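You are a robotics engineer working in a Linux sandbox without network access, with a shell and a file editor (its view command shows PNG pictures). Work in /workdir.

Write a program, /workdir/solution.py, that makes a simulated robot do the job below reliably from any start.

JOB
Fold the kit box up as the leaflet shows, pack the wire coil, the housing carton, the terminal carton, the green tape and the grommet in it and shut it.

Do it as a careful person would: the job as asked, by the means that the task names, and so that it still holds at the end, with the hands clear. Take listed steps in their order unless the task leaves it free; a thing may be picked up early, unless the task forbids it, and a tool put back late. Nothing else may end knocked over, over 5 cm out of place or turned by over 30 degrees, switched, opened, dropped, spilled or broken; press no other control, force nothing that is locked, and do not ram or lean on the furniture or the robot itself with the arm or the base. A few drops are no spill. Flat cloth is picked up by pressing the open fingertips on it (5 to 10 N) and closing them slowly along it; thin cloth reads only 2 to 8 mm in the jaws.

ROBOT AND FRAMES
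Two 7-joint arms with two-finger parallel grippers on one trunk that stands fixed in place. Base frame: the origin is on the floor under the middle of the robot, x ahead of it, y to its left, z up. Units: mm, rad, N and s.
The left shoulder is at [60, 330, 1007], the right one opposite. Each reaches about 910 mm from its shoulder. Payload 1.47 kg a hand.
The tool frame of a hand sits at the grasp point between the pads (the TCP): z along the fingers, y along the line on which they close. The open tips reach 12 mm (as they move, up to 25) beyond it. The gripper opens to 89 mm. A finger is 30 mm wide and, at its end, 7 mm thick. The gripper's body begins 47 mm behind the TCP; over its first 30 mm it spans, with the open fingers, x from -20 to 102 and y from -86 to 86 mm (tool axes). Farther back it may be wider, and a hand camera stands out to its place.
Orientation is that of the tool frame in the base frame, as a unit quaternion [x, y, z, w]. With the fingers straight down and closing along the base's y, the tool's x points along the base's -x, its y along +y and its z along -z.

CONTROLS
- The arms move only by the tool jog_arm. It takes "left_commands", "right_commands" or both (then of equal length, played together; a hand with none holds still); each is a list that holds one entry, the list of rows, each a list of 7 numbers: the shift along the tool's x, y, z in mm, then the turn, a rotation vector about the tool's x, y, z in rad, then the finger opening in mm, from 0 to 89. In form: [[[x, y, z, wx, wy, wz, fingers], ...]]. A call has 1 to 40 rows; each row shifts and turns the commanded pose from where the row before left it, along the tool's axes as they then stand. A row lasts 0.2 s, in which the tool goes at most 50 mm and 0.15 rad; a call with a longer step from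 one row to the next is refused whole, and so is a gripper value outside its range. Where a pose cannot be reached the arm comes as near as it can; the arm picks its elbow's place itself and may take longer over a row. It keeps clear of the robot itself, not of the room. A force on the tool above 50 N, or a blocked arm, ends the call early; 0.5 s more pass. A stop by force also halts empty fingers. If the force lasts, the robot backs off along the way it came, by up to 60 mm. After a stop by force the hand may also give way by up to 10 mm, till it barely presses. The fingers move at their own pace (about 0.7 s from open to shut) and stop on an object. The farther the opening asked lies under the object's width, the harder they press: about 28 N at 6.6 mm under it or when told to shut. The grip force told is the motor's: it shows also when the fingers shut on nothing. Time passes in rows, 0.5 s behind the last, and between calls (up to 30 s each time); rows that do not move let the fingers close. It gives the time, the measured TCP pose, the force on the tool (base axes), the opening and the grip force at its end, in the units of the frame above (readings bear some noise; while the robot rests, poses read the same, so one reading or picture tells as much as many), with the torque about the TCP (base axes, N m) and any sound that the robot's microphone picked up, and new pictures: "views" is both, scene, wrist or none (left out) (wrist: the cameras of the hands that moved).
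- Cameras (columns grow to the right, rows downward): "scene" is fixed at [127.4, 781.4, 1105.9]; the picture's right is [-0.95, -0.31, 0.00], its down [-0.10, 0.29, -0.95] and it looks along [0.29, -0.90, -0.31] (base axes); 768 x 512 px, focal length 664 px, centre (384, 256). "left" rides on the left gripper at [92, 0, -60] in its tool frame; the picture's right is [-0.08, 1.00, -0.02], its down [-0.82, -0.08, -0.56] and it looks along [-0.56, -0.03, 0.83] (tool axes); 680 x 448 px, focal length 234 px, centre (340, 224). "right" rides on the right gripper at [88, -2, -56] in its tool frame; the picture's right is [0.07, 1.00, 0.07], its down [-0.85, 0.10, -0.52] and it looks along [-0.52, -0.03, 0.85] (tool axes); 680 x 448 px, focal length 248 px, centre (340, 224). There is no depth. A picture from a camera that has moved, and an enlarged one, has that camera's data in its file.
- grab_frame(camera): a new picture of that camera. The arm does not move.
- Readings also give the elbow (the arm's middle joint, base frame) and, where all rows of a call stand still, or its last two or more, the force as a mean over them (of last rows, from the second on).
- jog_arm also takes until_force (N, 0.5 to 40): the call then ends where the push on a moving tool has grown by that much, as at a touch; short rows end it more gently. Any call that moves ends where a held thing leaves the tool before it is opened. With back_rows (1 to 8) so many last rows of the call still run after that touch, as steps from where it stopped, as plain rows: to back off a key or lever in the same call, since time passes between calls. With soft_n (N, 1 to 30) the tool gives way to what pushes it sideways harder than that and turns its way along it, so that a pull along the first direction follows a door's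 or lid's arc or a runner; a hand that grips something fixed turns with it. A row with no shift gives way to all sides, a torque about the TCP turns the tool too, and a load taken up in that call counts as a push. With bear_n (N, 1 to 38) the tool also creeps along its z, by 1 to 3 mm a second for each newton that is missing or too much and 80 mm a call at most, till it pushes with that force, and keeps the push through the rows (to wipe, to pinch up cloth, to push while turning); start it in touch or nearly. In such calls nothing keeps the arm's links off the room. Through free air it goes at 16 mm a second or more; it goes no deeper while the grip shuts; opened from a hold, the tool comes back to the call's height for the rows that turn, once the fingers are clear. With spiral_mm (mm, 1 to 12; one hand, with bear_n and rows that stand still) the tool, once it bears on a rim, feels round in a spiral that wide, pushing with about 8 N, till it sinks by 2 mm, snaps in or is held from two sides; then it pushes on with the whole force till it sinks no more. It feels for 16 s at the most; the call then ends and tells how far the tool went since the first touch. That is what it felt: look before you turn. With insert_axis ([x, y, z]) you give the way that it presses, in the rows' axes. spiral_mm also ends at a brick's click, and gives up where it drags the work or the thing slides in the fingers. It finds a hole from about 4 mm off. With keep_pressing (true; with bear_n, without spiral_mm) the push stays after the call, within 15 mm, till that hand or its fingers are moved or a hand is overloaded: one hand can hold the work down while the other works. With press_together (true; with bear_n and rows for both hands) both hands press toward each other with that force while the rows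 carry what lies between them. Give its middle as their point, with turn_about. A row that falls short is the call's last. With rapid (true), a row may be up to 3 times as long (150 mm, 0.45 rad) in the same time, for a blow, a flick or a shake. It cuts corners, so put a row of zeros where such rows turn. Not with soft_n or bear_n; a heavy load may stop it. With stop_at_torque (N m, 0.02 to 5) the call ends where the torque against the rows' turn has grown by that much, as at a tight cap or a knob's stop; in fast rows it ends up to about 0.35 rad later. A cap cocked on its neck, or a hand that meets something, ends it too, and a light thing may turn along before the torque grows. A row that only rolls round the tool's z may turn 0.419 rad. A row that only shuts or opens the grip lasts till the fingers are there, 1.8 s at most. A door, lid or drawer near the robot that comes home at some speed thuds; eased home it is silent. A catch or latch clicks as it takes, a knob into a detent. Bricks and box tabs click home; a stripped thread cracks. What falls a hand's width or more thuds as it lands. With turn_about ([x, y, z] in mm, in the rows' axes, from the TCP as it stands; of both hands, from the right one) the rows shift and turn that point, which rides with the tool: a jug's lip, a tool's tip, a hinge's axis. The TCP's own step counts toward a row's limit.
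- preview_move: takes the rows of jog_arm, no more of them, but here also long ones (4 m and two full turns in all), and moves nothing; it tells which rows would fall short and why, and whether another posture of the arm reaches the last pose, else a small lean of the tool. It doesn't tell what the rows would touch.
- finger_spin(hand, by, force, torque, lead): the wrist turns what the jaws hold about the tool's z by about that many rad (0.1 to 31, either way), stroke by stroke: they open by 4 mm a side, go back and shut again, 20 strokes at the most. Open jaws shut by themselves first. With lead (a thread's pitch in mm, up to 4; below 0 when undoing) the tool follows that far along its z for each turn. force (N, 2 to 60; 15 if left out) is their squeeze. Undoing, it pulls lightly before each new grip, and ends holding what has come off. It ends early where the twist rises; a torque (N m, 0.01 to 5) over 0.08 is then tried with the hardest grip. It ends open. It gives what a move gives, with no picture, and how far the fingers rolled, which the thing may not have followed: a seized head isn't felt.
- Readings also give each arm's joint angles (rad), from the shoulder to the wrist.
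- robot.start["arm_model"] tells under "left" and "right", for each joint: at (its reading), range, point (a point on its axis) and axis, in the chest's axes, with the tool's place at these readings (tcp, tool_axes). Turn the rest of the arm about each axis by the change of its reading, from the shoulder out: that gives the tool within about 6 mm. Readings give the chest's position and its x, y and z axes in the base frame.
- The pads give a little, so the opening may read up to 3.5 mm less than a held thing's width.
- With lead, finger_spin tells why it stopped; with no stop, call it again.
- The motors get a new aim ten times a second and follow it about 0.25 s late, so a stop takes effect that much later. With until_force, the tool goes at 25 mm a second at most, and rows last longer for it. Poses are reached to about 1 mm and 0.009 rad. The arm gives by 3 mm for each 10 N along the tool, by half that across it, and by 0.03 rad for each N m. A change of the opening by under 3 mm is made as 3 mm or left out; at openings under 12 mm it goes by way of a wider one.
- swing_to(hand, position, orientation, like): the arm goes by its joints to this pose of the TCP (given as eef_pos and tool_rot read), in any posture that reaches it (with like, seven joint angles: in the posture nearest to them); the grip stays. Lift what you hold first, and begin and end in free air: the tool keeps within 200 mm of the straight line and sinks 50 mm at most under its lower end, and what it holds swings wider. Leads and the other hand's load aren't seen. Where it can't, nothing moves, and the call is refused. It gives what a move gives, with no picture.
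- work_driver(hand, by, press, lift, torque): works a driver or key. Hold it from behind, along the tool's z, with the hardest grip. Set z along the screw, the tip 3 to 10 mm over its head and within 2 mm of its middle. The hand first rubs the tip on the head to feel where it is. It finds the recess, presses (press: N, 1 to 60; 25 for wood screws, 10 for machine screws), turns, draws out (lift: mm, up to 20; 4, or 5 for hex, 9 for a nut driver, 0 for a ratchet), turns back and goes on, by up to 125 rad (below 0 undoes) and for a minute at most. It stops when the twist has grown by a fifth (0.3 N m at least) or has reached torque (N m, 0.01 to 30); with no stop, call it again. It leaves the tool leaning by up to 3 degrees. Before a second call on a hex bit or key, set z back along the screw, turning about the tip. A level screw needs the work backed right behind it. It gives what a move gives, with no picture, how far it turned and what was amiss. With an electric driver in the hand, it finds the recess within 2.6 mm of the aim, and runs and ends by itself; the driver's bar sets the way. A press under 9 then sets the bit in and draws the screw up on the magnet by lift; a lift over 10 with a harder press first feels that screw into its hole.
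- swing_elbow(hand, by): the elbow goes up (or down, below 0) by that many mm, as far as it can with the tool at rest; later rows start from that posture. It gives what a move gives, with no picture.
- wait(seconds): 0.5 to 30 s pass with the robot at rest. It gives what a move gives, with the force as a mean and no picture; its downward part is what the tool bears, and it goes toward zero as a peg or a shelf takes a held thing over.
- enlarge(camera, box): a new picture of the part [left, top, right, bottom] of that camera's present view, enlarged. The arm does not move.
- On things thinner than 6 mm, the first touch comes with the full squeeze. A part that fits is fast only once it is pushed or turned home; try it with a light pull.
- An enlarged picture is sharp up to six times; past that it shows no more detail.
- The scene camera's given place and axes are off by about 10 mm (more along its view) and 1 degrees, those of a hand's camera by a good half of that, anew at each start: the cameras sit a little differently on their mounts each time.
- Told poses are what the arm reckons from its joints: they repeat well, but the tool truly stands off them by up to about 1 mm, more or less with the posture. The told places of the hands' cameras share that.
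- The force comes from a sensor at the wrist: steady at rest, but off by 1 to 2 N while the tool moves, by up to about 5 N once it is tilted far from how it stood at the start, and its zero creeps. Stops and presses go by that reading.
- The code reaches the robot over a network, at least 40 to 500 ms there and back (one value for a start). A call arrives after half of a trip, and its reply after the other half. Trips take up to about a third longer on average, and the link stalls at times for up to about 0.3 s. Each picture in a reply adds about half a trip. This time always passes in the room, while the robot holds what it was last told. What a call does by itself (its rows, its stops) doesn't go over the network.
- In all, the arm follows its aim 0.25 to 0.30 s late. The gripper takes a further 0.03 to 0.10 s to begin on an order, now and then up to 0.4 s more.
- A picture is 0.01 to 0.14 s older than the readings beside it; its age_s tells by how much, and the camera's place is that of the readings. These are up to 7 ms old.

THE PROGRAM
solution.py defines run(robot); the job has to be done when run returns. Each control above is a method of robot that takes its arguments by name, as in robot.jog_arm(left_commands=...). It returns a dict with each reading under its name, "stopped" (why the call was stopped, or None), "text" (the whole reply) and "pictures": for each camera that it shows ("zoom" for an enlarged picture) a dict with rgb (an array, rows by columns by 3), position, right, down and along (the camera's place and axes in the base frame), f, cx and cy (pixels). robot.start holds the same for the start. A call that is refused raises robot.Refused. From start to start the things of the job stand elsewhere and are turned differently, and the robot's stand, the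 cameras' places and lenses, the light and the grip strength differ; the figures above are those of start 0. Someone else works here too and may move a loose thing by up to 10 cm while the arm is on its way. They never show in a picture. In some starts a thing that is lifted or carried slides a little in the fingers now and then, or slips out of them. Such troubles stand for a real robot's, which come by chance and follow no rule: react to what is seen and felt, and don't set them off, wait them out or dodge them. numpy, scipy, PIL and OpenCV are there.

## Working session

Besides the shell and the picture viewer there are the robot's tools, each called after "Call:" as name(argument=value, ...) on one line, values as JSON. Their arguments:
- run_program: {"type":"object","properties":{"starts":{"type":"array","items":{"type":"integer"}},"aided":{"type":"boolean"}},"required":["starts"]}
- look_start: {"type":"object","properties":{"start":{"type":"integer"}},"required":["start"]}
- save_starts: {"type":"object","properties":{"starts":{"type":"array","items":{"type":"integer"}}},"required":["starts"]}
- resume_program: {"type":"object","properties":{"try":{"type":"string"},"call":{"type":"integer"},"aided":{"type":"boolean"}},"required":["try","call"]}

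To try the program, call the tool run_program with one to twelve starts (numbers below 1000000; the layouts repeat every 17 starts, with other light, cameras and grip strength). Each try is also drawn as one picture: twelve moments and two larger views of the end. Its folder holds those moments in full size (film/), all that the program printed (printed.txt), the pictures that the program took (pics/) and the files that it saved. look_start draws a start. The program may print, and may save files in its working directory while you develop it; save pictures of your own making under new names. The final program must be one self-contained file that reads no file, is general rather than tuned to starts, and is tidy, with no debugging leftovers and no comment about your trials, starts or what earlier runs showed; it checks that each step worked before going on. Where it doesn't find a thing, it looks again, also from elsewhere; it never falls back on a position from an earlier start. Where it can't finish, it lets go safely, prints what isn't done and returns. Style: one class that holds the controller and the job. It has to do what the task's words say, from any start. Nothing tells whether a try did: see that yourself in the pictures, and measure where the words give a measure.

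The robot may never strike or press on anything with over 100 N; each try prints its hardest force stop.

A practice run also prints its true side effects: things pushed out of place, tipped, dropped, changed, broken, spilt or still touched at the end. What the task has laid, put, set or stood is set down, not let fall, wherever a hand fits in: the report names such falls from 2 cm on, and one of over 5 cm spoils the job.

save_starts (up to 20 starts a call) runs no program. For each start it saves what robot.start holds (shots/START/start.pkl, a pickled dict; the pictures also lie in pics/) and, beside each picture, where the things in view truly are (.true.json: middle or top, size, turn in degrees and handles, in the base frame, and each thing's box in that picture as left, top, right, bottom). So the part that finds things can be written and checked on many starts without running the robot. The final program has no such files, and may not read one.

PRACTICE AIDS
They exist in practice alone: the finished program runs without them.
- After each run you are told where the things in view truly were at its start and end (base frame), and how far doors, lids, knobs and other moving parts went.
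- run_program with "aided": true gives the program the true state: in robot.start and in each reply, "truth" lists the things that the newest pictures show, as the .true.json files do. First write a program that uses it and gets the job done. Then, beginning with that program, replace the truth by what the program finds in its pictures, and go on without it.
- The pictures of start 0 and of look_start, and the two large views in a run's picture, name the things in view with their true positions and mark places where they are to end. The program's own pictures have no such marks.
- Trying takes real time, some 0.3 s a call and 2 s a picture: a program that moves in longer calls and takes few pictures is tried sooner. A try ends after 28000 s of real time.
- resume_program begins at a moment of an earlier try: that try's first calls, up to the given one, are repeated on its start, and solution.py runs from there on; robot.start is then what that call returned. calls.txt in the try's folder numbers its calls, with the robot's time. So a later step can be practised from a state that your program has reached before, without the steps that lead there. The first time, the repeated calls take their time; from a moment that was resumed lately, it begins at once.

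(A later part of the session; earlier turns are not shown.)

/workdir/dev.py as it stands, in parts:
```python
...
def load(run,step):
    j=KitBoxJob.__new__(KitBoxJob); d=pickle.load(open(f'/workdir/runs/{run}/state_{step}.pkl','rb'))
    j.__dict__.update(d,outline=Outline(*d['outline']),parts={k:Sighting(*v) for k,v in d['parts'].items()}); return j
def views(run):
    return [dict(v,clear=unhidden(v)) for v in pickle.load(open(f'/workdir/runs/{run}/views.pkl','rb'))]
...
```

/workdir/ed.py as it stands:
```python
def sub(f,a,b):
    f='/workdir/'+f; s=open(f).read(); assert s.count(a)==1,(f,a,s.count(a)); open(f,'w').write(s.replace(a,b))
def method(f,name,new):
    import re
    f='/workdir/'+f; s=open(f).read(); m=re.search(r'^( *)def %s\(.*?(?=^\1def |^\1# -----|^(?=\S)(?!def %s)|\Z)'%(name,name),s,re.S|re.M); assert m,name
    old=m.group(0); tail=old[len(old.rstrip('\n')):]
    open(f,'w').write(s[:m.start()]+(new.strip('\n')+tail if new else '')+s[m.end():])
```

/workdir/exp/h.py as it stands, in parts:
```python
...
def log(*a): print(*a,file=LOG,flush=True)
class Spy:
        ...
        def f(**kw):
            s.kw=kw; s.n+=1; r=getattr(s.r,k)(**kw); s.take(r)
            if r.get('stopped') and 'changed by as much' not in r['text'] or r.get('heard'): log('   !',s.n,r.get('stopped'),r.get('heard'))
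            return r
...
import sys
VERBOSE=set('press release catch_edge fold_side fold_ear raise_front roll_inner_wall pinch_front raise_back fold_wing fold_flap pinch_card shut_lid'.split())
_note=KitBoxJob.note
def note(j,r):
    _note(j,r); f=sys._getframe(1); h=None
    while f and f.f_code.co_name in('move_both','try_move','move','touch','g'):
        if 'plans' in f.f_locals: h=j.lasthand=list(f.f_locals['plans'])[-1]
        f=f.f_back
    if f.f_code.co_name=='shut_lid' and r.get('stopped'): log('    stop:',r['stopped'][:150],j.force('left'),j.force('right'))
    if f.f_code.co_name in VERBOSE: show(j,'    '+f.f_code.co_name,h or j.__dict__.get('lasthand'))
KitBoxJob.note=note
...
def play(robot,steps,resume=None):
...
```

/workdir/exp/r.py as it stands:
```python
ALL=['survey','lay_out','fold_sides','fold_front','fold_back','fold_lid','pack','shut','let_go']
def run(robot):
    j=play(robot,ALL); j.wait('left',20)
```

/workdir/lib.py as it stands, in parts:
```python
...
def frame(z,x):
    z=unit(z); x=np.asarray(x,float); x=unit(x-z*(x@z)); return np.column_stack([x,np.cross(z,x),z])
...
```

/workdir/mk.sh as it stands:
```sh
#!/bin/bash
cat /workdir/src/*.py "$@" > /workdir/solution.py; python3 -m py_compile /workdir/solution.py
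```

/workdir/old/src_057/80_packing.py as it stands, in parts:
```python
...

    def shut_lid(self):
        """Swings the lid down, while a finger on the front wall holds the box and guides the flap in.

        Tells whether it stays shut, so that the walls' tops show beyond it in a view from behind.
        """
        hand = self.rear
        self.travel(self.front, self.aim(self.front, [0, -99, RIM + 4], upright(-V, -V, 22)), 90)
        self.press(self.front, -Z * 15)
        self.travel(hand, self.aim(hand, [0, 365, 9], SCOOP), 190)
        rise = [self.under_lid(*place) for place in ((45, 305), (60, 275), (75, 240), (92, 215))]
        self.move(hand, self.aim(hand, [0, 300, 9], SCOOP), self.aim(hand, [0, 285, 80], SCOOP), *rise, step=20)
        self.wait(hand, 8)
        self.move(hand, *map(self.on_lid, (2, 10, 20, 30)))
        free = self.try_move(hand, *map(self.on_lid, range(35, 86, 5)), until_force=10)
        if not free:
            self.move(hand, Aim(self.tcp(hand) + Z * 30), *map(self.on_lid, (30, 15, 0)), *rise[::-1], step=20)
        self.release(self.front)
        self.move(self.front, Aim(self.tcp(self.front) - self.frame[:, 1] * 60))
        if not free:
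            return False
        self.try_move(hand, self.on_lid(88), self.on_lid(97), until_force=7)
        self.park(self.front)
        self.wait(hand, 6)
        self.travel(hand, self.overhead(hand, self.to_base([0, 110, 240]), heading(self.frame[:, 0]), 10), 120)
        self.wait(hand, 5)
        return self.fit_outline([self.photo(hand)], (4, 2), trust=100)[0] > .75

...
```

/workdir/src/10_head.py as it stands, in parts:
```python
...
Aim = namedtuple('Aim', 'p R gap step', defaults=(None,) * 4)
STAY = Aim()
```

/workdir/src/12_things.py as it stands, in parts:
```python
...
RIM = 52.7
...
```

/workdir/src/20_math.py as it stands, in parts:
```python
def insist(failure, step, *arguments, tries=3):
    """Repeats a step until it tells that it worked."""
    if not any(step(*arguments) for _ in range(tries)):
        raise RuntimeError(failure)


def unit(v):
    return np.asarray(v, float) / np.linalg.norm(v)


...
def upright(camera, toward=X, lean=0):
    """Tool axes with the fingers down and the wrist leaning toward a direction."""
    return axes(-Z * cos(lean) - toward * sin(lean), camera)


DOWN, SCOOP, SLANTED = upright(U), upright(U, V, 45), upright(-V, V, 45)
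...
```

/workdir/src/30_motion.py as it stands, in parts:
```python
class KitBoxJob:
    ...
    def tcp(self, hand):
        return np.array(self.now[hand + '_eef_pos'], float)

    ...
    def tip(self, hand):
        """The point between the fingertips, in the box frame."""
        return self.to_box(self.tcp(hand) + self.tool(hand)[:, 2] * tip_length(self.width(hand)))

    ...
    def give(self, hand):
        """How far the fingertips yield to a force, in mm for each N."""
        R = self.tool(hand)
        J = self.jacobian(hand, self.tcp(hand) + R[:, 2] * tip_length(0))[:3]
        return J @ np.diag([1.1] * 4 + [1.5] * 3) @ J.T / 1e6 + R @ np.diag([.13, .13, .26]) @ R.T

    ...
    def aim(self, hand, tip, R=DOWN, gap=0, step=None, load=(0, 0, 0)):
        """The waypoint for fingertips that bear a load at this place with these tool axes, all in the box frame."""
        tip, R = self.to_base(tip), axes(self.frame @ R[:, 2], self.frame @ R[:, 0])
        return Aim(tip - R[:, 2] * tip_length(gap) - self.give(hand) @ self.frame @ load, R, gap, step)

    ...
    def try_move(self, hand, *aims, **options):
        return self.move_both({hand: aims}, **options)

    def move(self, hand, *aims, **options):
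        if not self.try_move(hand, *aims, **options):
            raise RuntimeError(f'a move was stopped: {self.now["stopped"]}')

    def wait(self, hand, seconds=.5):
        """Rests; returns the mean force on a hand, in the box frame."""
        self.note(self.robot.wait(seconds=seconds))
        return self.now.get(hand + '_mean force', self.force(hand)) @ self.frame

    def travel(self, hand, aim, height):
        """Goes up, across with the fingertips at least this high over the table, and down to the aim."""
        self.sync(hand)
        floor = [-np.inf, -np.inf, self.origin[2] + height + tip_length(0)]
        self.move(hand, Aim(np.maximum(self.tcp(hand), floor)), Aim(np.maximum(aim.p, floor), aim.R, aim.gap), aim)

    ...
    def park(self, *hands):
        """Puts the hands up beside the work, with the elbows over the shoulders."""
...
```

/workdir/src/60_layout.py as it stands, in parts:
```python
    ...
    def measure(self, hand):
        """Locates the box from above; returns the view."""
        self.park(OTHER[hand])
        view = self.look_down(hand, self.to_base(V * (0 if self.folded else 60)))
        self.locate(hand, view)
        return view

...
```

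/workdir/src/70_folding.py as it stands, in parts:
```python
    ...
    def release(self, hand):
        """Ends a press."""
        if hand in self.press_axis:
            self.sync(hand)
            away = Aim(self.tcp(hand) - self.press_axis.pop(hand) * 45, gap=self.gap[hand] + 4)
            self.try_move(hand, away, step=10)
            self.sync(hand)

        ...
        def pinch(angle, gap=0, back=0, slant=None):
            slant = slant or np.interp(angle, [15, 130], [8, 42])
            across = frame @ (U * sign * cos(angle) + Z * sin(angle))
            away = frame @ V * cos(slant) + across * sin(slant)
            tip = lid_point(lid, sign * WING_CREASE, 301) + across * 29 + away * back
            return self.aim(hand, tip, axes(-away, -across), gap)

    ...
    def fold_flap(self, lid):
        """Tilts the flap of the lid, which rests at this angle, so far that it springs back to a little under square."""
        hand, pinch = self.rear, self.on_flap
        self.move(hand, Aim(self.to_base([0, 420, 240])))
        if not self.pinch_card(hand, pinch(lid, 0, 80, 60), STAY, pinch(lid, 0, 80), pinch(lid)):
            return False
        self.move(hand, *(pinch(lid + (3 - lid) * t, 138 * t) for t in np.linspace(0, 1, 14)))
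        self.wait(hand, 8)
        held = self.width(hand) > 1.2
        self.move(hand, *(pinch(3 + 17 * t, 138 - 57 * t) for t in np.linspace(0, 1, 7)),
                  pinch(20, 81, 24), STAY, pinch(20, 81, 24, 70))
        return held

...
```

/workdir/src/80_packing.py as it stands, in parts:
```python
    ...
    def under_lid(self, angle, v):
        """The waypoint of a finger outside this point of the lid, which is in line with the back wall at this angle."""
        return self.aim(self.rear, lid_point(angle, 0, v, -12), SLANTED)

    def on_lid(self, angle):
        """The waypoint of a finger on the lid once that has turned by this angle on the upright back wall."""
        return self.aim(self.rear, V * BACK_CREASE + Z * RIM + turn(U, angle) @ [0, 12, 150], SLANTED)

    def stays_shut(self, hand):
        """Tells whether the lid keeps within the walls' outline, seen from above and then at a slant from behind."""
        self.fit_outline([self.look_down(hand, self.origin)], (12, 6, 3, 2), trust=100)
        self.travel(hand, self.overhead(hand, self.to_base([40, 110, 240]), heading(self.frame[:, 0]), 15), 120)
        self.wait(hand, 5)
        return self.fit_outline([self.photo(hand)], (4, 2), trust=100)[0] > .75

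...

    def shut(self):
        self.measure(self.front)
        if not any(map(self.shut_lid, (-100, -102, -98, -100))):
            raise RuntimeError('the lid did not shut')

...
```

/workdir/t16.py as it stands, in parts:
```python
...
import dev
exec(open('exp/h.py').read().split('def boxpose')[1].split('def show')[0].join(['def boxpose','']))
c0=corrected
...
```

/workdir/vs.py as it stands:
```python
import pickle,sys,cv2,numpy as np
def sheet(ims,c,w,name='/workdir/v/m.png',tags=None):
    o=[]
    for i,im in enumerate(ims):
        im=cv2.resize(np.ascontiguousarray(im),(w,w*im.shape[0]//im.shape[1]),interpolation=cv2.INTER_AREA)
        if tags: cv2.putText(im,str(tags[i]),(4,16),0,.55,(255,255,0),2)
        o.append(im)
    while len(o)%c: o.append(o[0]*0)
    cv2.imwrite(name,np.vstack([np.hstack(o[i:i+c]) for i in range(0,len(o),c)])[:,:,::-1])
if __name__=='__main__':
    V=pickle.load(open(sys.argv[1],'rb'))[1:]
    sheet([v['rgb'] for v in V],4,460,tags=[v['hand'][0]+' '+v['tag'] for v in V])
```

```bash
cd /workdir; for s in 45 47 48 50 37 49; do echo == $s; sed -n '/== pack/,$p' runs/063_start$s/log.txt | grep -v Traceback | grep -v '^  File' | cut -c1-170 | head -32; done
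```

```text
== 45
258 t582 == pack  
261 t585   fit_outline  0.99  
263 t592     press r (-2.8 -99.6 51.5) F(0.2 -1.2 15.4) w0.0/18  
265 t603     shut_lid l (-1.4 105.6 119.6) F(1.6 -0.2 -0.7) w0.0/18 BW 87 lid 7 
266 t612   wait  1.12 -0.21 -0.72 l (-1.7 105.9 119.7) F(0.9 -0.2 -0.7) w0.0/19  
267 t613     shut_lid l (-2.1 32.8 188.3) F(1.4 -0.2 -0.5) w0.0/18 lid 27 
    stop: stopped in row 9 (left hand): the force on the tool changed by as much as was asked; the commanded pose now lies on the row's line, as far along as th [ 0.5 -1.
268 t619     shut_lid l (-2.6 -40.5 112.5) F(0.5 -1.2 0.4) w0.0/18 lid 69 
269 t625     shut_lid l (0.2 254.9 143.5) F(0.8 -1.2 -1.0) w0.0/20 lid 32 
270 t626     release r (15.5 -100.7 83.5) F(0.1 0.6 1.1) w2.9/0  
   ! short 270 the right arm fell short by 8 mm 
271 t628     shut_lid r (15.5 -160.0 84.0) F(0.3 0.4 0.5) w2.9/0  
273 t631     press r (-3.3 -101.3 50.9) F(1.6 0.0 14.5) w0.0/18  
275 t643     shut_lid l (0.8 104.6 119.7) F(1.0 -0.8 -0.6) w0.0/19 BW 66 lid 42 
276 t652   wait  1.00 -0.75 -0.70 l (0.7 105.0 119.7) F(0.9 -0.7 -0.8) w0.0/18  
277 t654     shut_lid l (-0.1 33.4 188.3) F(0.8 -1.1 -0.7) w0.0/17 lid 47 
    stop: stopped in row 10 (left hand): the force on the tool changed by as much as was asked; the commanded pose now lies on the row's line, as far along as t [ 0.  -0.
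278 t660     shut_lid l (-0.2 -42.4 109.1) F(0.0 -0.5 1.9) w0.0/18 lid 70 flap 85 
279 t666     shut_lid l (-1.3 254.3 141.3) F(0.9 -1.2 -0.7) w0.0/19 lid 35 flap 82 
280 t667     release r (15.2 -102.8 83.1) F(0.1 0.5 1.1) w2.9/0  
   ! short 280 the right arm fell short by 7 mm 
281 t668     shut_lid r (15.2 -162.0 82.8) F(-0.3 0.1 0.8) w2.9/0  
283 t672     press r (-2.7 -98.2 52.0) F(-0.4 -0.9 14.7) w0.0/19  
285 t684     shut_lid l (0.7 104.7 119.4) F(1.0 -1.0 -0.7) w0.0/19 lid 44 
286 t693   wait  0.94 -0.96 -0.65 l (0.6 105.2 119.5) F(0.9 -1.0 -0.8) w0.0/18  
287 t694     shut_lid l (0.5 32.3 187.9) F(1.0 -0.7 -0.2) w0.0/20 lid 49 
    stop: stopped in row 9 (left hand): the force on the tool changed by as much as was asked; the commanded pose now lies on the row's line, as far along as th [ 0.4 -0.
288 t700     shut_lid l (0.1 -39.2 113.7) F(0.4 -0.2 0.5) w0.0/18 lid 68 
289 t706     shut_lid l (0.5 253.4 142.1) F(0.8 -1.4 -0.9) w0.0/19 lid 36 
290 t708     release r (14.8 -99.1 84.2) F(0.2 0.5 1.3) w2.9/0  
   ! short 290 the right arm fell short by 8 mm 
291 t709     shut_lid r (14.8 -159.3 84.2) F(-0.4 0.5 1.1) w2.9/0  
== 47
291 t698 == pack  
294 t701   fit_outline  0.96  
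296 t708     press l (-2.9 -99.8 50.8) F(0.2 -0.1 14.4) w0.0/22  
298 t720     shut_lid r (0.8 104.5 120.1) F(0.8 -0.1 1.1) w0.0/22 BW 87 lid 7 
299 t728   wait  0.81 -0.22 0.96 r (1.0 104.7 120.6) F(1.0 -0.2 0.8) w0.0/22  
300 t731     shut_lid r (0.3 31.9 189.1) F(1.1 -0.6 2.0) w0.0/20 lid 27 box -0.1 -0.4 0.2
    stop: stopped in row 10 (right hand): the force on the tool changed by as much as was asked; the commanded pose now lies on the row's line, as far along as  [-0.6  2.
301 t737     shut_lid r (0.7 -42.2 111.9) F(1.0 -1.4 1.7) w0.0/20 lid 69 
302 t743     shut_lid r (0.4 253.6 141.5) F(1.1 -0.9 1.0) w0.0/20 lid 34 
303 t744     release l (12.3 -101.5 81.2) F(0.5 -0.3 -1.2) w4.0/0  
   ! short 303 the left arm fell short by 10 mm 
304 t746     shut_lid l (12.6 -161.4 80.5) F(0.7 -0.5 -0.9) w4.0/0  
306 t750     press l (-3.5 -101.7 49.9) F(0.7 -0.2 14.1) w0.0/22  
308 t762     shut_lid r (-0.5 104.4 120.5) F(1.0 -1.0 1.3) w0.0/21 lid 43 
309 t771   wait  0.97 -0.86 1.07 r (-0.2 105.2 120.6) F(1.1 -1.0 1.0) w0.0/22  
310 t773     shut_lid r (0.4 32.7 189.6) F(1.0 -1.2 1.5) w0.0/20 lid 48 
    stop: stopped in row 10 (right hand): the force on the tool changed by as much as was asked; the commanded pose now lies on the row's line, as far along as  [ 0.7  1.
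311 t779     shut_lid r (-0.8 -42.1 109.8) F(0.4 -0.4 2.0) w0.0/22 lid 70 
312 t785     shut_lid r (0.2 253.2 142.2) F(1.0 -1.3 1.2) w0.0/19 lid 36 
313 t788     release l (10.6 -102.2 79.2) F(-0.1 -0.3 -0.8) w4.0/0  box -0.4 0.7 0.2
   ! short 313 the left arm fell short by 12 mm 
314 t790     shut_lid l (11.3 -162.8 80.5) F(-0.2 0.0 -0.6) w4.0/0  
316 t794     press l (-2.0 -97.5 51.8) F(0.6 -0.2 13.9) w0.0/22  
318 t806     shut_lid r (0.9 105.1 120.3) F(0.9 -1.3 1.4) w0.0/20 lid 44 
319 t815   wait  0.86 -0.99 1.26 r (0.5 105.0 120.4) F(0.7 -0.9 1.4) w0.0/22  
320 t818     shut_lid r (0.7 32.6 188.2) F(0.8 -1.1 1.5) w0.0/22 lid 50 
    stop: stopped in row 9 (right hand): the force on the tool changed by as much as was asked; the commanded pose now lies on the row's line, as far along as t [ 0.2  2.
321 t824     shut_lid r (0.3 -39.5 113.8) F(1.0 -1.0 1.6) w0.0/20 lid 68 
322 t830     shut_lid r (0.2 253.9 142.3) F(0.9 -1.5 1.3) w0.0/20 lid 37 
323 t832     release l (13.2 -99.1 81.8) F(-0.2 -0.4 -0.8) w4.0/0  
   ! short 323 the left arm fell short by 10 mm 
324 t833     shut_lid l (12.6 -158.4 81.4) F(-0.0 -0.5 -1.0) w4.0/0  
== 48
248 t617 == pack  
251 t620   fit_outline  1.00  
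253 t627     press r (-2.3 -99.9 51.8) F(0.1 -0.4 15.2) w0.0/22  
255 t639     shut_lid l (0.1 106.3 118.4) F(-0.3 0.8 0.3) w0.0/22 BW 87 lid 7 
256 t648   wait  -0.30 0.81 0.32 l (0.1 106.3 118.5) F(-0.1 0.8 0.3) w0.0/22  
257 t650     shut_lid l (0.4 33.2 187.3) F(-0.3 1.1 0.4) w0.0/22 lid 27 
    stop: stopped in row 9 (left hand): the force on the tool changed by as much as was asked; the commanded pose now lies on the row's line, as far along as th [-0.2  0.
258 t655     shut_lid l (0.2 -39.5 113.3) F(-0.2 0.4 0.9) w0.0/22 lid 68 
259 t661     shut_lid l (-0.8 254.5 142.4) F(-0.2 0.3 0.3) w0.0/20 lid 32 
260 t663     release r (13.7 -102.6 82.9) F(-0.3 -0.1 -0.4) w2.9/0  
   ! short 260 the right arm fell short by 10 mm 
261 t664     shut_lid r (13.4 -160.4 82.8) F(-0.2 0.5 -0.1) w2.9/0  
263 t668     press r (-3.2 -103.2 50.3) F(-1.3 -0.8 14.7) w0.0/22  
265 t681     shut_lid l (0.4 105.0 120.8) F(-0.2 0.6 0.2) w0.0/22 lid 41 
266 t690   wait  -0.04 0.47 0.20 l (0.3 105.5 120.9) F(0.1 0.6 0.3) w0.0/22  
267 t692     shut_lid l (0.8 31.9 188.8) F(0.3 0.5 0.6) w0.0/21 lid 47 
    stop: stopped in row 11 (left hand): the force on the tool changed by as much as was asked; the commanded pose now lies on the row's line, as far along as t [0.  1.2 
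268 t698     shut_lid l (0.4 -46.6 95.3) F(0.1 1.2 1.4) w0.0/22 lid 76 flap 95 
269 t704     shut_lid l (-0.7 253.2 143.1) F(-0.1 0.0 0.2) w0.0/20  
270 t706     release r (13.6 -106.0 81.4) F(-0.7 -0.3 -0.1) w2.9/0 lid 41 flap 82 
   ! short 270 the right arm fell short by 9 mm 
271 t707     shut_lid r (12.9 -165.8 81.4) F(-0.7 -0.2 0.0) w2.9/0  
273 t711     press r (-1.3 -97.6 52.9) F(-0.3 -1.3 15.2) w0.0/22  
275 t724     shut_lid l (-0.1 104.8 119.5) F(-0.1 0.5 0.7) w0.0/21 lid 50 
276 t732   wait  0.03 0.32 0.42 l (-0.0 105.2 119.4) F(-0.1 0.5 0.5) w0.0/22  
277 t734     shut_lid l (0.0 32.2 187.5) F(0.1 0.1 0.7) w0.0/19 lid 55 
    stop: stopped in row 3 (left hand): the force on the tool changed by as much as was asked; the commanded pose now lies on the row's line, as far along as th [-0.7  2.
278 t736     shut_lid l (0.3 16.0 181.2) F(-0.5 2.4 1.9) w0.0/22 lid 57 
279 t742     shut_lid l (-0.4 254.7 141.1) F(-0.1 0.0 0.4) w0.0/20 lid 44 
280 t743     release r (14.9 -100.2 84.3) F(-0.6 -0.3 0.2) w2.9/0  
   ! short 280 the right arm fell short by 9 mm 
281 t744     shut_lid r (15.1 -159.8 83.2) F(-0.6 -0.2 -0.2) w2.9/0  
== 50
270 t637 == pack  
273 t640   fit_outline  0.95  
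275 t647     press r (-2.4 -100.2 51.7) F(1.0 0.4 14.2) w0.0/22  
277 t658     shut_lid l (1.2 105.5 119.6) F(0.0 1.0 -0.1) w0.0/22 BW 87 lid 7 
278 t667   wait  0.32 0.82 -0.14 l (1.0 105.4 119.6) F(0.2 0.9 -0.2) w0.0/22  
279 t669     shut_lid l (1.2 32.4 188.4) F(0.0 0.6 0.5) w0.0/22 lid 27 box 1.0 -1.2 0.3
    stop: stopped in row 9 (left hand): the force on the tool changed by as much as was asked; the commanded pose now lies on the row's line, as far along as th [0.1 0.4 
280 t675     shut_lid l (1.2 -40.5 112.2) F(0.1 0.4 0.1) w0.0/22 lid 68 
281 t681     shut_lid l (0.1 253.8 142.9) F(0.1 -0.1 -0.4) w0.0/23 lid 32 
282 t683     release r (12.9 -100.2 83.3) F(0.8 0.1 -0.6) w4.0/0  
   ! short 282 the right arm fell short by 9 mm 
283 t684     shut_lid r (13.1 -159.6 82.1) F(0.7 0.2 -0.8) w4.0/0  
285 t688     press r (-2.9 -102.3 50.9) F(3.3 -0.1 12.9) w0.0/22  
287 t700     shut_lid l (0.1 104.8 119.0) F(-0.0 0.4 -0.2) w0.0/23 BW 66 lid 41 
288 t709   wait  0.03 0.25 -0.32 l (-0.0 105.3 119.0) F(0.1 0.2 -0.4) w0.0/22  
289 t711     shut_lid l (-0.9 33.3 188.2) F(0.2 0.3 -0.1) w0.0/22 lid 47 
290 t718     shut_lid l (-1.5 -50.8 77.0) F(-0.0 0.2 0.0) w0.0/22 lid 84 flap 94 
291 t720     release r (12.4 -101.4 81.8) F(0.7 0.4 -0.6) w4.0/0  box 0.8 -0.2 0.2
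   ! short 291 the right arm fell short by 10 mm 
292 t721     shut_lid r (12.5 -161.2 81.3) F(0.5 0.3 -0.9) w4.0/0  
    stop: stopped in row 2 (left hand): the force on the tool changed by as much as was asked; the commanded pose now lies on the row's line, as far along as th [0.1 0.3 
293 t723     shut_lid l (-0.2 -51.6 58.9) F(0.1 0.3 0.1) w0.0/22 lid 92 flap 88 
295 t734   wait  -0.04 -0.10 -0.13 l (-1.3 -52.2 59.0) F(-0.1 -0.1 -0.1) w0.0/23  
298 t738   fit_outline  0.83 BW 88 rbe 90 box -0.7 1.0 0.1
300 t746   wait  0.10 -0.52 -0.69 l (-29.6 112.8 150.2) F(0.2 -0.4 -0.7) w88.7/0  
302 t748   fit_outline  0.74  box -1.3 2.0 0.0
304 t754     press r (-2.2 -98.1 51.5) F(1.6 1.0 15.1) w0.0/22  
306 t765     shut_lid l (0.3 104.6 119.5) F(0.1 0.0 -0.4) w0.0/23  
307 t774   wait  0.11 -0.08 -0.40 l (0.1 104.7 119.6) F(0.1 -0.1 -0.3) w0.0/23  
308 t776     shut_lid l (0.3 32.6 188.4) F(-0.1 -0.0 -0.4) w0.0/23  
309 t782     shut_lid l (0.2 -51.5 77.5) F(0.1 -0.1 -0.4) w0.0/22  
310 t784     release r (12.5 -97.3 82.3) F(0.8 0.5 -0.4) w4.0/0  
== 37
282 t633 == pack  
286 t642   fit_outline  0.91  
288 t648     press r (-2.0 -100.5 51.6) F(1.6 0.0 14.8) w0.0/22  
290 t659     shut_lid l (-0.8 105.1 120.3) F(0.5 1.0 0.1) w0.0/22 BW 87 lid 7 
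291 t668   wait  -0.33 0.81 0.24 l (-0.3 104.7 120.3) F(-0.3 0.8 0.2) w0.0/22  
292 t670     shut_lid l (-0.5 31.9 189.1) F(-0.3 1.2 0.2) w0.0/22 lid 27 
    stop: stopped in row 9 (left hand): the force on the tool changed by as much as was asked; the commanded pose now lies on the row's line, as far along as th [-0.5  0.
293 t675     shut_lid l (-1.2 -41.8 113.6) F(-0.4 0.6 0.6) w0.0/22 lid 68 
294 t680     shut_lid l (0.3 255.1 141.8) F(-0.3 -0.1 0.2) w0.0/23 lid 32 
295 t683     release r (11.0 -97.3 81.2) F(0.2 0.2 -0.7) w3.0/0  
   ! short 295 the right arm fell short by 12 mm 
296 t684     shut_lid r (11.0 -156.4 80.9) F(0.3 0.8 -0.7) w3.0/0  
298 t688     press r (-2.0 -102.8 50.2) F(1.7 0.4 14.8) w0.0/22  
300 t700     shut_lid l (-0.2 105.3 119.5) F(-0.2 0.3 0.0) w0.0/22 BW 66 lid 41 
301 t709   wait  -0.13 0.32 0.16 l (-0.2 105.3 119.6) F(0.1 0.4 0.2) w0.0/22  
302 t711     shut_lid l (-0.9 33.2 187.8) F(0.1 0.4 0.2) w0.0/23 lid 47 
303 t717     shut_lid l (-0.4 -50.8 76.7) F(-0.7 0.2 0.9) w0.0/22 lid 84 flap 94 
304 t719     release r (11.5 -100.9 80.8) F(0.4 0.5 -0.7) w3.0/0  
   ! short 304 the right arm fell short by 11 mm 
305 t720     shut_lid r (11.8 -161.1 80.7) F(0.7 -0.1 -0.9) w3.0/0  
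    stop: stopped in row 2 (left hand): the force on the tool changed by as much as was asked; the commanded pose now lies on the row's line, as far along as th [-0.4  0.
306 t722     shut_lid l (-0.4 -51.5 59.4) F(-0.3 0.6 1.3) w0.0/22 lid 92 flap 88 
308 t732   wait  -0.42 0.19 0.85 l (-0.4 -51.6 59.3) F(-0.4 0.2 0.7) w0.0/22  
311 t736   fit_outline  0.98 BW 87 lbe 90 rbe 90 box -0.5 0.5 -0.1
313 t745   wait  0.03 0.19 0.23 l (-28.6 116.3 150.0) F(0.0 0.0 0.3) w88.8/0  
315 t746   fit_outline  0.94  
315 t746 == shut  
318 t751 == let_go  
319 t771   wait  -0.19 -0.10 0.04 l (-10.5 349.5 307.8) F(-0.4 -0.2 -0.1) w88.8/0  
== 49
271 t643 == pack  
274 t646   fit_outline  0.97  
276 t653     press r (-2.3 -99.7 50.6) F(1.0 -2.0 13.9) w0.0/22  
278 t664     shut_lid l (1.0 105.4 118.9) F(0.4 1.4 0.1) w0.0/22 BW 87 lid 7 
279 t673   wait  0.39 1.26 -0.35 l (1.0 105.6 118.9) F(0.3 1.2 -0.4) w0.0/22  
280 t675     shut_lid l (0.7 32.9 187.5) F(0.2 1.8 -0.3) w0.0/22 lid 27 
    stop: stopped in row 9 (left hand): the force on the tool changed by as much as was asked; the commanded pose now lies on the row's line, as far along as th [-0.1  0.
281 t680     shut_lid l (0.8 -40.7 111.6) F(-0.1 0.6 0.7) w0.0/22 lid 69 
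282 t686     shut_lid l (0.1 254.7 141.9) F(0.3 0.6 -0.4) w0.0/23 lid 33 
283 t688     release r (13.4 -101.7 82.0) F(-0.4 -0.3 0.2) w4.0/0  
   ! short 283 the right arm fell short by 10 mm 
284 t689     shut_lid r (14.2 -162.4 82.4) F(-0.7 -0.6 0.2) w4.0/0  
286 t693     press r (-2.9 -101.1 49.9) F(1.8 -1.0 13.7) w0.0/22  
288 t705     shut_lid l (-0.4 104.4 120.7) F(0.1 1.0 -0.1) w0.0/23 lid 42 
289 t714   wait  0.41 0.83 -0.26 l (0.5 104.7 120.9) F(0.3 0.8 -0.3) w0.0/22  
290 t716     shut_lid l (0.7 32.0 189.7) F(0.5 0.9 -0.1) w0.0/23 lid 48 
291 t722     shut_lid l (0.8 -52.2 79.6) F(0.2 0.4 -0.1) w0.0/23 lid 84 flap 95 
292 t724     release r (12.9 -104.3 81.0) F(-0.2 -0.2 0.1) w4.0/0  
   ! short 292 the right arm fell short by 9 mm 
293 t725     shut_lid r (12.8 -163.9 80.8) F(-0.0 -0.1 0.1) w4.0/0  
    stop: stopped in row 2 (left hand): the force on the tool changed by as much as was asked; the commanded pose now lies on the row's line, as far along as th [0.3 0.9 
294 t727     shut_lid l (0.9 -53.5 59.7) F(0.3 0.9 0.4) w0.0/22 lid 92 flap 88 
296 t738   wait  0.17 0.51 0.07 l (0.8 -53.7 59.8) F(0.1 0.5 0.1) w0.0/22  
299 t742   fit_outline  0.99 lbe 90 lid 90 rbe 90 
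301 t751   wait  0.82 -0.04 0.35 l (-22.5 106.4 153.5) F(0.8 0.1 0.3) w88.8/0  
303 t752   fit_outline  0.92  box 0.1 0.5 -0.3
303 t752 == shut  
307 t760 == let_go  
308 t781   wait  0.63 0.16 0.01 l (29.8 506.4 307.3) F(0.6 0.2 -0.1) w88.8/0  
```

```bash
cd /workdir && cat boxv.py dev.py | head -60; python3 - <<'EOF'
import pickle,numpy as np,cv2
V=pickle.load(open('/workdir/runs/063_start50/views.pkl','rb'))
ims=[v['rgb'] for v in V if v['n'] in (298,302)]
V=pickle.load(open('/workdir/runs/063_start49/views.pkl','rb'))
ims2=[v['rgb'] for v in V if v['n'] in (299,303)]
cv2.imwrite('/workdir/v/m.png',np.vstack([np.hstack(ims),np.hstack(ims2)])[...,::-1])
EOF
```

```text
from dev import *
def crop(v,half=130,z=20,px=300):
    g=np.stack(np.meshgrid(np.linspace(half,-half,px),np.linspace(half,-half,px),z,indexing='ij'),-1)[:,:,0]
    return np.nan_to_num(sample(v['rgb'],project(v,v['origin']+g@v['frame'].T))).astype(np.uint8)
if __name__=='__main__':
    ims=[];tags=[]
    for a in sys.argv[1:]:
        r,ns=a.split(':'); V=pickle.load(open(f'runs/{r}/views.pkl','rb'))
        for n in ns.split(','):
            v=min(V,key=lambda v:abs(v['n']-int(n))); ims.append(crop(v)); tags.append('%s %d'%(r[9:],v['n']))
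    sheet(ims,min(4,len(ims)),300,tags=tags)
import pickle,glob,re,sys,time
exec(''.join(open(f).read() for f in sorted(glob.glob('/workdir/src/*.py'))))
from vs import sheet
np.set_printoptions(precision=2, suppress=True, linewidth=200)
def surveys(pat='runs/04[89]_start*/survey.pkl'):
    for f in sorted(glob.glob('/workdir/'+pat),key=lambda f:int(re.findall(r'start(\d+)',f)[0])):
        yield int(re.findall(r'start(\d+)',f)[0]),pickle.load(open(f,'rb'))
LOC={'kit box':(0,0),'kit box lid':(0,239.5),'kit box back wall':(0,122.5),'kit box lid flap':(0,351.5),'kit box left side':(-117,0),'kit box right side':(117,0),'kit box front wall':(0,-122.5),'kit box inner wall':(0,-179.5),'kit box left front ear':(-117.5,-122.5),'kit box left back ear':(-117.5,121.5),'kit box left lid wing':(-107,243),'kit box right lid wing':(107,243)}
def truepose(T):
    A=np.array([LOC[k] for k in LOC if k in T],float); C=np.array([T[k]['centre'][:2] for k in LOC if k in T])
    a=A-A.mean(0); c=C-C.mean(0); yaw=np.degrees(np.arctan2((a[:,0]*c[:,1]-a[:,1]*c[:,0]).sum(),(a*c).sum()))
    B=turn(Z,yaw); o=C.mean(0)-B[:2,:2]@A.mean(0)
    return np.array([*o,T['kit box']['foot_top_z'][0]]),yaw
def job():
    j=KitBoxJob.__new__(KitBoxJob); j.flat=np.ones(len(OUTLINE),bool); j.bare=j.card_tint=None; j.parts={}; j.packed=[]
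    j.shoulder=lambda h:np.array([60,330.*SIDE[h],1007]); return j
def load(run,step):
    j=KitBoxJob.__new__(KitBoxJob); d=pickle.load(open(f'/workdir/runs/{run}/state_{step}.pkl','rb'))
    j.__dict__.update(d,outline=Outline(*d['outline']),parts={k:Sighting(*v) for k,v in d['parts'].items()}); return j
def views(run):
    return [dict(v,clear=unhidden(v)) for v in pickle.load(open(f'/workdir/runs/{run}/views.pkl','rb'))]
PAL={'table':(0,70,60),'card':(120,80,40),'red':(255,0,0),'white':(255,255,255),'yellow':(255,255,0),'green':(0,255,0),'black':(80,80,255)}
def paint(v):
    im=np.zeros_like(v['rgb'])
    for k,c in PAL.items(): im[v['colours'][k]]=c
    return im
```

View /workdir/v/m.png

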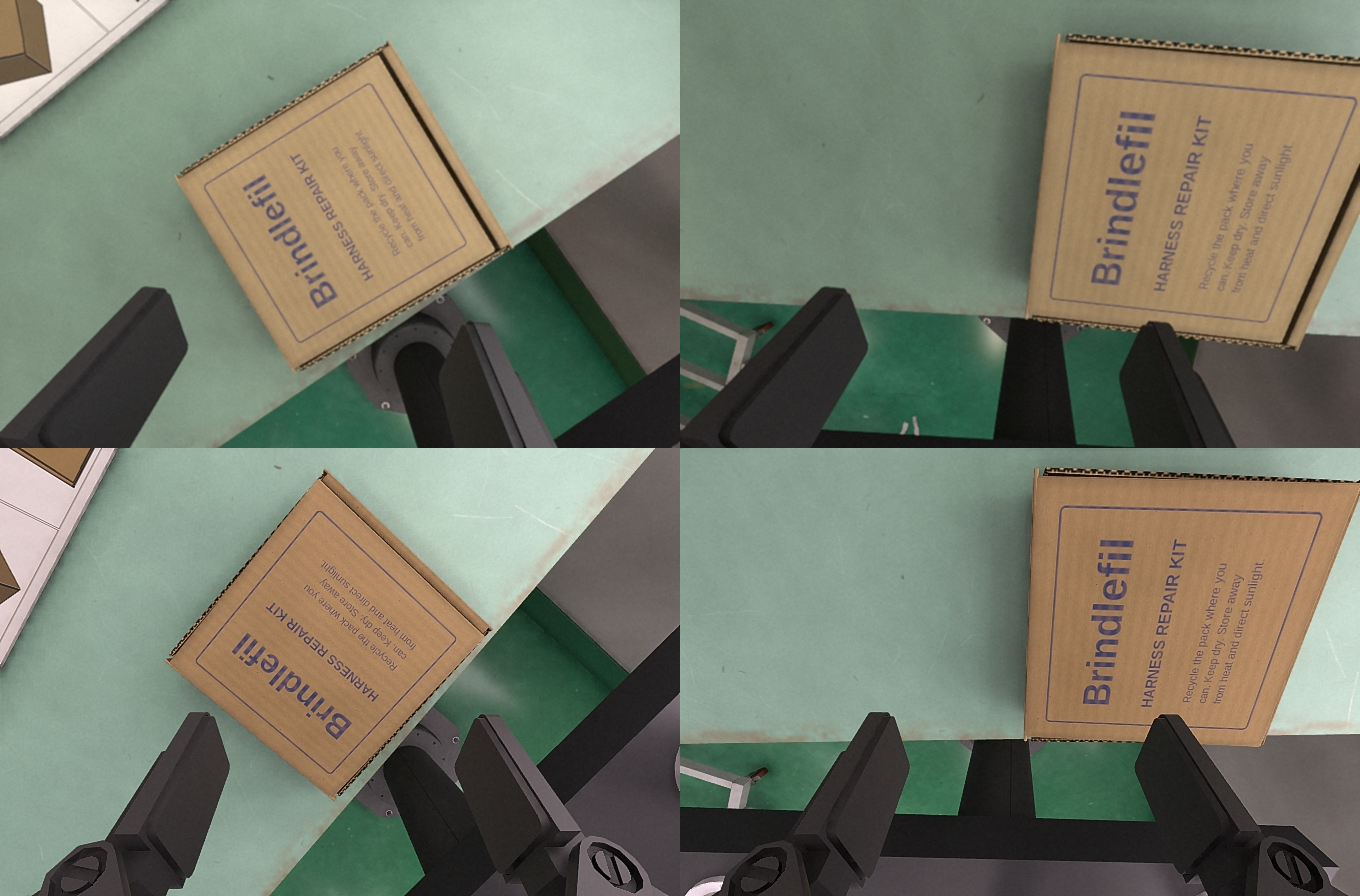

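```bash
cd /workdir && cp -r src old/src_063 && python3 - <<'EOF'
from ed import *
method('src/70_folding.py','press','''
    def press(self, hand, force, aim=STAY):
        """Bears on what lies under the fingertips with this box frame force, on the way to a waypoint and after it."""
        force = self.frame @ force
        axis = self.press_axis[hand] = unit(self.give(hand) @ force)
        self.try_move(hand, aim, *[STAY] * 6, swing=.06, bear_n=float(force @ axis), keep_pressing=True,
                      insert_axis=[*map(float, axis @ self.sent[hand][1])])
''')
sub('src/80_packing.py','[0, 12, 150]','[0, 12, 120]')
method('src/80_packing.py','stays_shut','''
    def tuck_flap(self):
        """Swings the lid over, while a finger holds the front wall and rocks on it to bend the flap in.

        Tells whether the flap went in; if not, the lid is let up again.
        """
        hand = self.rear
        self.measure(self.front)
        self.travel(self.front, self.aim(self.front, [0, -102, RIM + 4], upright(-V, -V, 30)), 90)
        self.press(self.front, -Z * 15)
        self.travel(hand, self.aim(hand, [0, 365, 9], SCOOP), 190)
        scoop = [self.aim(hand, [0, v, z], SCOOP, step=13) for v, z in ((316, 9), (316, 9), (315, 50), (301, 90))]
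        rise = [self.under_lid(*place) for place in ((45, 307), (60, 275), (75, 240), (92, 215))]
        self.move(hand, STAY, *scoop, *rise, step=20)
        self.wait(hand, 8)
        self.move(hand, *map(self.on_lid, (2, 10, 20, 30)))
        tucked = self.try_move(hand, *map(self.on_lid, range(38, 74, 5)), until_force=12)
        if tucked:
            self.press(self.front, -Z * 15, self.aim(self.front, self.tip(self.front), upright(-V, -V, 12)))
            tucked = self.try_move(hand, *map(self.on_lid, (77, 81, 85)), until_force=12)
        if not tucked:
            self.move(hand, Aim(self.tcp(hand) + Z * 30), *map(self.on_lid, (30, 15, 0)), *rise[::-1], step=20)
        self.release(self.front)
        self.move(self.front, Aim(self.tcp(self.front) - self.frame[:, 1] * 60))
        return tucked
''')
method('src/80_packing.py','shut_lid','''
    def shut_lid(self):
        """Tucks the flap in and presses the lid home; tells whether the lid was felt there and stays down."""
        hand = self.rear
        if not self.tuck_flap():
            return False
        felt = not self.try_move(hand, self.on_lid(88), self.on_lid(100), until_force=9)
        self.move(hand, self.on_lid(90))
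        self.park(self.front)
        self.wait(hand, 6)
        self.move(hand, self.on_lid(82))
        self.wait(hand, 4)
        spring = self.wait(hand, 1)
        self.move(hand, Aim(self.tcp(hand) + Z * 190))
        return felt and (spring - self.wait(hand, 1))[2] < .6
''')
method('src/80_packing.py','shut','''
    def shut(self):
        insist('the lid did not shut', self.shut_lid)
''')
sub('src/70_folding.py','138 * t) for','132 * t) for')
sub('src/70_folding.py','138 - 57 * t','132 - 53 * t')
sub('src/70_folding.py','pinch(20, 81, 24), STAY, pinch(20, 81, 24, 70)','pinch(20, 79, 24), STAY, pinch(20, 79, 24, 70)')
sub('exp/h.py','pinch_card shut_lid','pinch_card shut_lid tuck_flap')
sub('exp/h.py',"""    if f.f_code.co_name=='shut_lid' and r.get('stopped'): log('    stop:',r['stopped'][:150],j.force('left'),j.force('right'))\n""","""    if f.f_code.co_name in('shut_lid','tuck_flap') and r.get('stopped'): log('    stop:',r['stopped'][:40])\n""")
EOF
cat > exp/rs.py <<'EOF'
def run(robot):
    j=play(robot,['shut','let_go'],resume='/workdir/runs/063_start48/state_pack.pkl'); j.wait('left',20)
EOF
./mk.sh exp/h.py exp/rs.py
```

```text
(no output)
```

Call:
resume_program(try="063_start48", call=248, aided=true)

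```text
start 48: the program ran to its end; ended at 715 s after 27 calls; force stops 0; side effects: none; picture: runs/064_start48/film.png
truly, at the start (base frame, mm): kit box middle [519.0, -129.0, 737.0], turned 11.0 degrees; wire coil middle [743.0, -302.0, 744.0]; kit box inside top [518.0, -128.0, 739.0], turned 11.0 degrees; housing carton middle [486.0, 390.0, 751.0], turned -69.0 degrees; terminal carton middle [545.0, -482.0, 749.0], turned -146.0 degrees; green tape middle [391.0, -397.0, 746.0], turned 91.0 degrees; grommet middle [602.0, 238.0, 749.0], turned 69.0 degrees; kit box lid middle [472.0, 105.0, 737.0], turned to 0.0 degrees (shut 90.0, open 0.0); kit box lid flap middle [450.0, 216.0, 737.0], turned to 0.0 degrees (shut 90.0, open 0.0); kit box left lid wing middle [366.0, 88.0, 737.0], turned to 0.0 degrees (shut 90.0, open 0.0); kit box inner wall middle [554.0, -305.0, 737.0], turned to 0.0 degrees (shut 90.0, open 0.0); kit box wall top middle [548.0, -278.0, 737.0], turned to -0.0 degrees (shut 90.0, open 0.0); kit box front wall middle [542.0, -249.0, 737.0], turned to -0.0 degrees (shut 90.0, open 0.0); kit box left front ear middle [428.0, -272.0, 737.0], turned to -0.0 degrees (shut 90.0, open 0.0); kit box right lid wing middle [576.0, 130.0, 737.0], turned to 0.0 degrees (shut 90.0, open 0.0); kit box back wall middle [495.0, -9.0, 737.0], turned to -0.0 degrees (shut 90.0, open 0.0)
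truly, at the end (base frame, mm): kit box middle [492.0, -115.0, 737.0], turned 5.0 degrees; wire coil middle [531.0, -148.0, 747.0]; kit box inside top [492.0, -113.0, 739.0], turned 5.0 degrees; housing carton middle [531.0, -65.0, 754.0], turned -86.0 degrees; grommet middle [466.0, -52.0, 752.0], turned 16.0 degrees; kit box wall top middle [500.0, -208.0, 788.0], turned to 92.2 degrees (shut 90.0, open 0.0); kit box front wall middle [500.0, -212.0, 763.0], turned to 89.5 degrees (shut 90.0, open 0.0); kit box left front ear middle [438.0, -213.0, 762.0], turned to 89.6 degrees (shut 90.0, open 0.0); kit box lid flap middle [499.0, -200.0, 767.0], turned to 87.2 degrees (shut 90.0, open 0.0); kit box inner wall middle [500.0, -205.0, 763.0], turned to 87.0 degrees (shut 90.0, open 0.0); kit box right front ear middle [562.0, -203.0, 762.0], turned to 89.6 degrees (shut 90.0, open 0.0); kit box lid middle [492.0, -108.0, 788.0], turned to 92.4 degrees (shut 90.0, open 0.0); kit box left lid wing middle [405.0, -118.0, 768.0], turned to 88.3 degrees (shut 90.0, open 0.0); kit box left side middle [401.0, -122.0, 763.0], turned to 90.4 degrees (shut 90.0, open 0.0); kit box right lid wing middle [579.0, -104.0, 768.0], turned to 88.4 degrees (shut 90.0, open 0.0); kit box right side middle [583.0, -108.0, 763.0], turned to 90.4 degrees (shut 90.0, open 0.0)
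truly, parts that move: kit box lid turns from 90 (shut) to 0 (open) degrees: 0 at the start, -1.7 to 92.6 on the way, 92.4 at the end; kit box lid flap turns from 90 (shut) to 0 (open) degrees: 0 at the start, -29.8 to 137.4 on the way, 87.2 at the end; kit box left lid wing turns from 90 (shut) to 0 (open) degrees: 0 at the start, 0 to 148.3 on the way, 88.3 at the end; kit box inner wall turns from 90 (shut) to 0 (open) degrees: 0 at the start, 0 to 108.7 on the way, 87 at the end; kit box wall top turns from 90 (shut) to 0 (open) degrees: -0 at the start, -0 to 97.1 on the way, 92.2 at the end; kit box front wall turns from 90 (shut) to 0 (open) degrees: -0 at the start, -0 to 90.5 on the way, 89.5 at the end; kit box left front ear turns from 90 (shut) to 0 (open) degrees: -0 at the start, -42.9 to 155.7 on the way, 89.6 at the end; kit box right lid wing turns from 90 (shut) to 0 (open) degrees: 0 at the start, 0 to 148.4 on the way, 88.4 at the end
shut:271 let_go:274 elbow -338
```

```bash
cd /workdir && cut -c1-150 runs/064_start48/log.txt
```

```text
251 t620   fit_outline  0.99  
253 t627     press r (-3.2 -101.8 50.3) F(-0.1 -1.0 15.3) w0.0/22  
255 t639     tuck_flap l (0.5 105.9 118.7) F(-0.4 0.7 0.7) w0.0/22 BW 87 lid 7 
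256 t648   wait  0.09 0.85 0.43 l (0.6 106.4 118.7) F(0.1 0.9 0.3) w0.0/22  
257 t650     tuck_flap l (0.3 48.2 161.0) F(-0.1 1.4 0.6) w0.0/22 lid 26 
258 t654     tuck_flap l (0.6 -11.7 97.9) F(-1.1 2.3 3.8) w0.0/22 lid 70 
259 t657     press r (-3.2 -102.4 51.9) F(-0.8 -3.0 17.3) w0.0/22 flap 94 
260 t659     tuck_flap l (-0.2 -19.7 73.8) F(-0.5 1.8 3.0) w0.0/22 lid 84 flap 99 
261 t661     release r (12.6 -105.3 82.2) F(0.1 -0.1 0.4) w2.9/0 flap 93 
   ! short 261 the right arm fell short by 11 mm 
262 t662     tuck_flap r (12.2 -164.2 82.2) F(0.1 -0.1 0.4) w2.9/0  
    stop: stopped in row 2 (left hand): the force 
263 t664     shut_lid l (1.1 -20.9 60.5) F(0.2 0.9 2.0) w0.0/22 lid 93 flap 88 
264 t665     shut_lid l (-0.7 -24.2 64.6) F(-0.2 0.1 0.6) w0.0/23  
266 t676   wait  -0.08 0.18 0.28 l (-0.2 -24.0 64.6) F(-0.1 0.2 0.3) w0.0/22  
267 t677     shut_lid l (-0.9 -21.0 80.4) F(-0.2 0.4 0.2) w0.0/23  
268 t682   wait  -0.10 0.18 0.15 l (-0.6 -20.9 80.7) F(-0.2 0.2 0.1) w0.0/23  
269 t684   wait  -0.10 0.19 0.15 l (-0.6 -20.9 80.7) F(0.0 0.2 0.2) w0.0/22  
270 t686     shut_lid l (-1.0 -21.9 270.3) F(0.0 0.2 0.2) w0.0/23  
271 t688   wait  -0.03 0.15 0.22 l (-0.9 -21.8 270.2) F(-0.1 0.2 0.1) w0.0/23  
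271 t688 == shut  
274 t694 == let_go  
275 t715   wait  -0.01 0.14 0.25 l (28.3 504.2 307.4) F(0.1 0.2 0.2) w88.9/0  
```

```bash
cd /workdir && python3 - <<'EOF'
from ed import *
sub('src/80_packing.py','range(38, 74, 5)','range(35, 76, 5)')
sub('src/80_packing.py','(77, 81, 85)','(79, 82, 85)')
sub('src/80_packing.py','self.on_lid(82))\n','self.on_lid(84))\n')
EOF
./mk.sh exp/h.py exp/r.py
```

```text
(no output)
```

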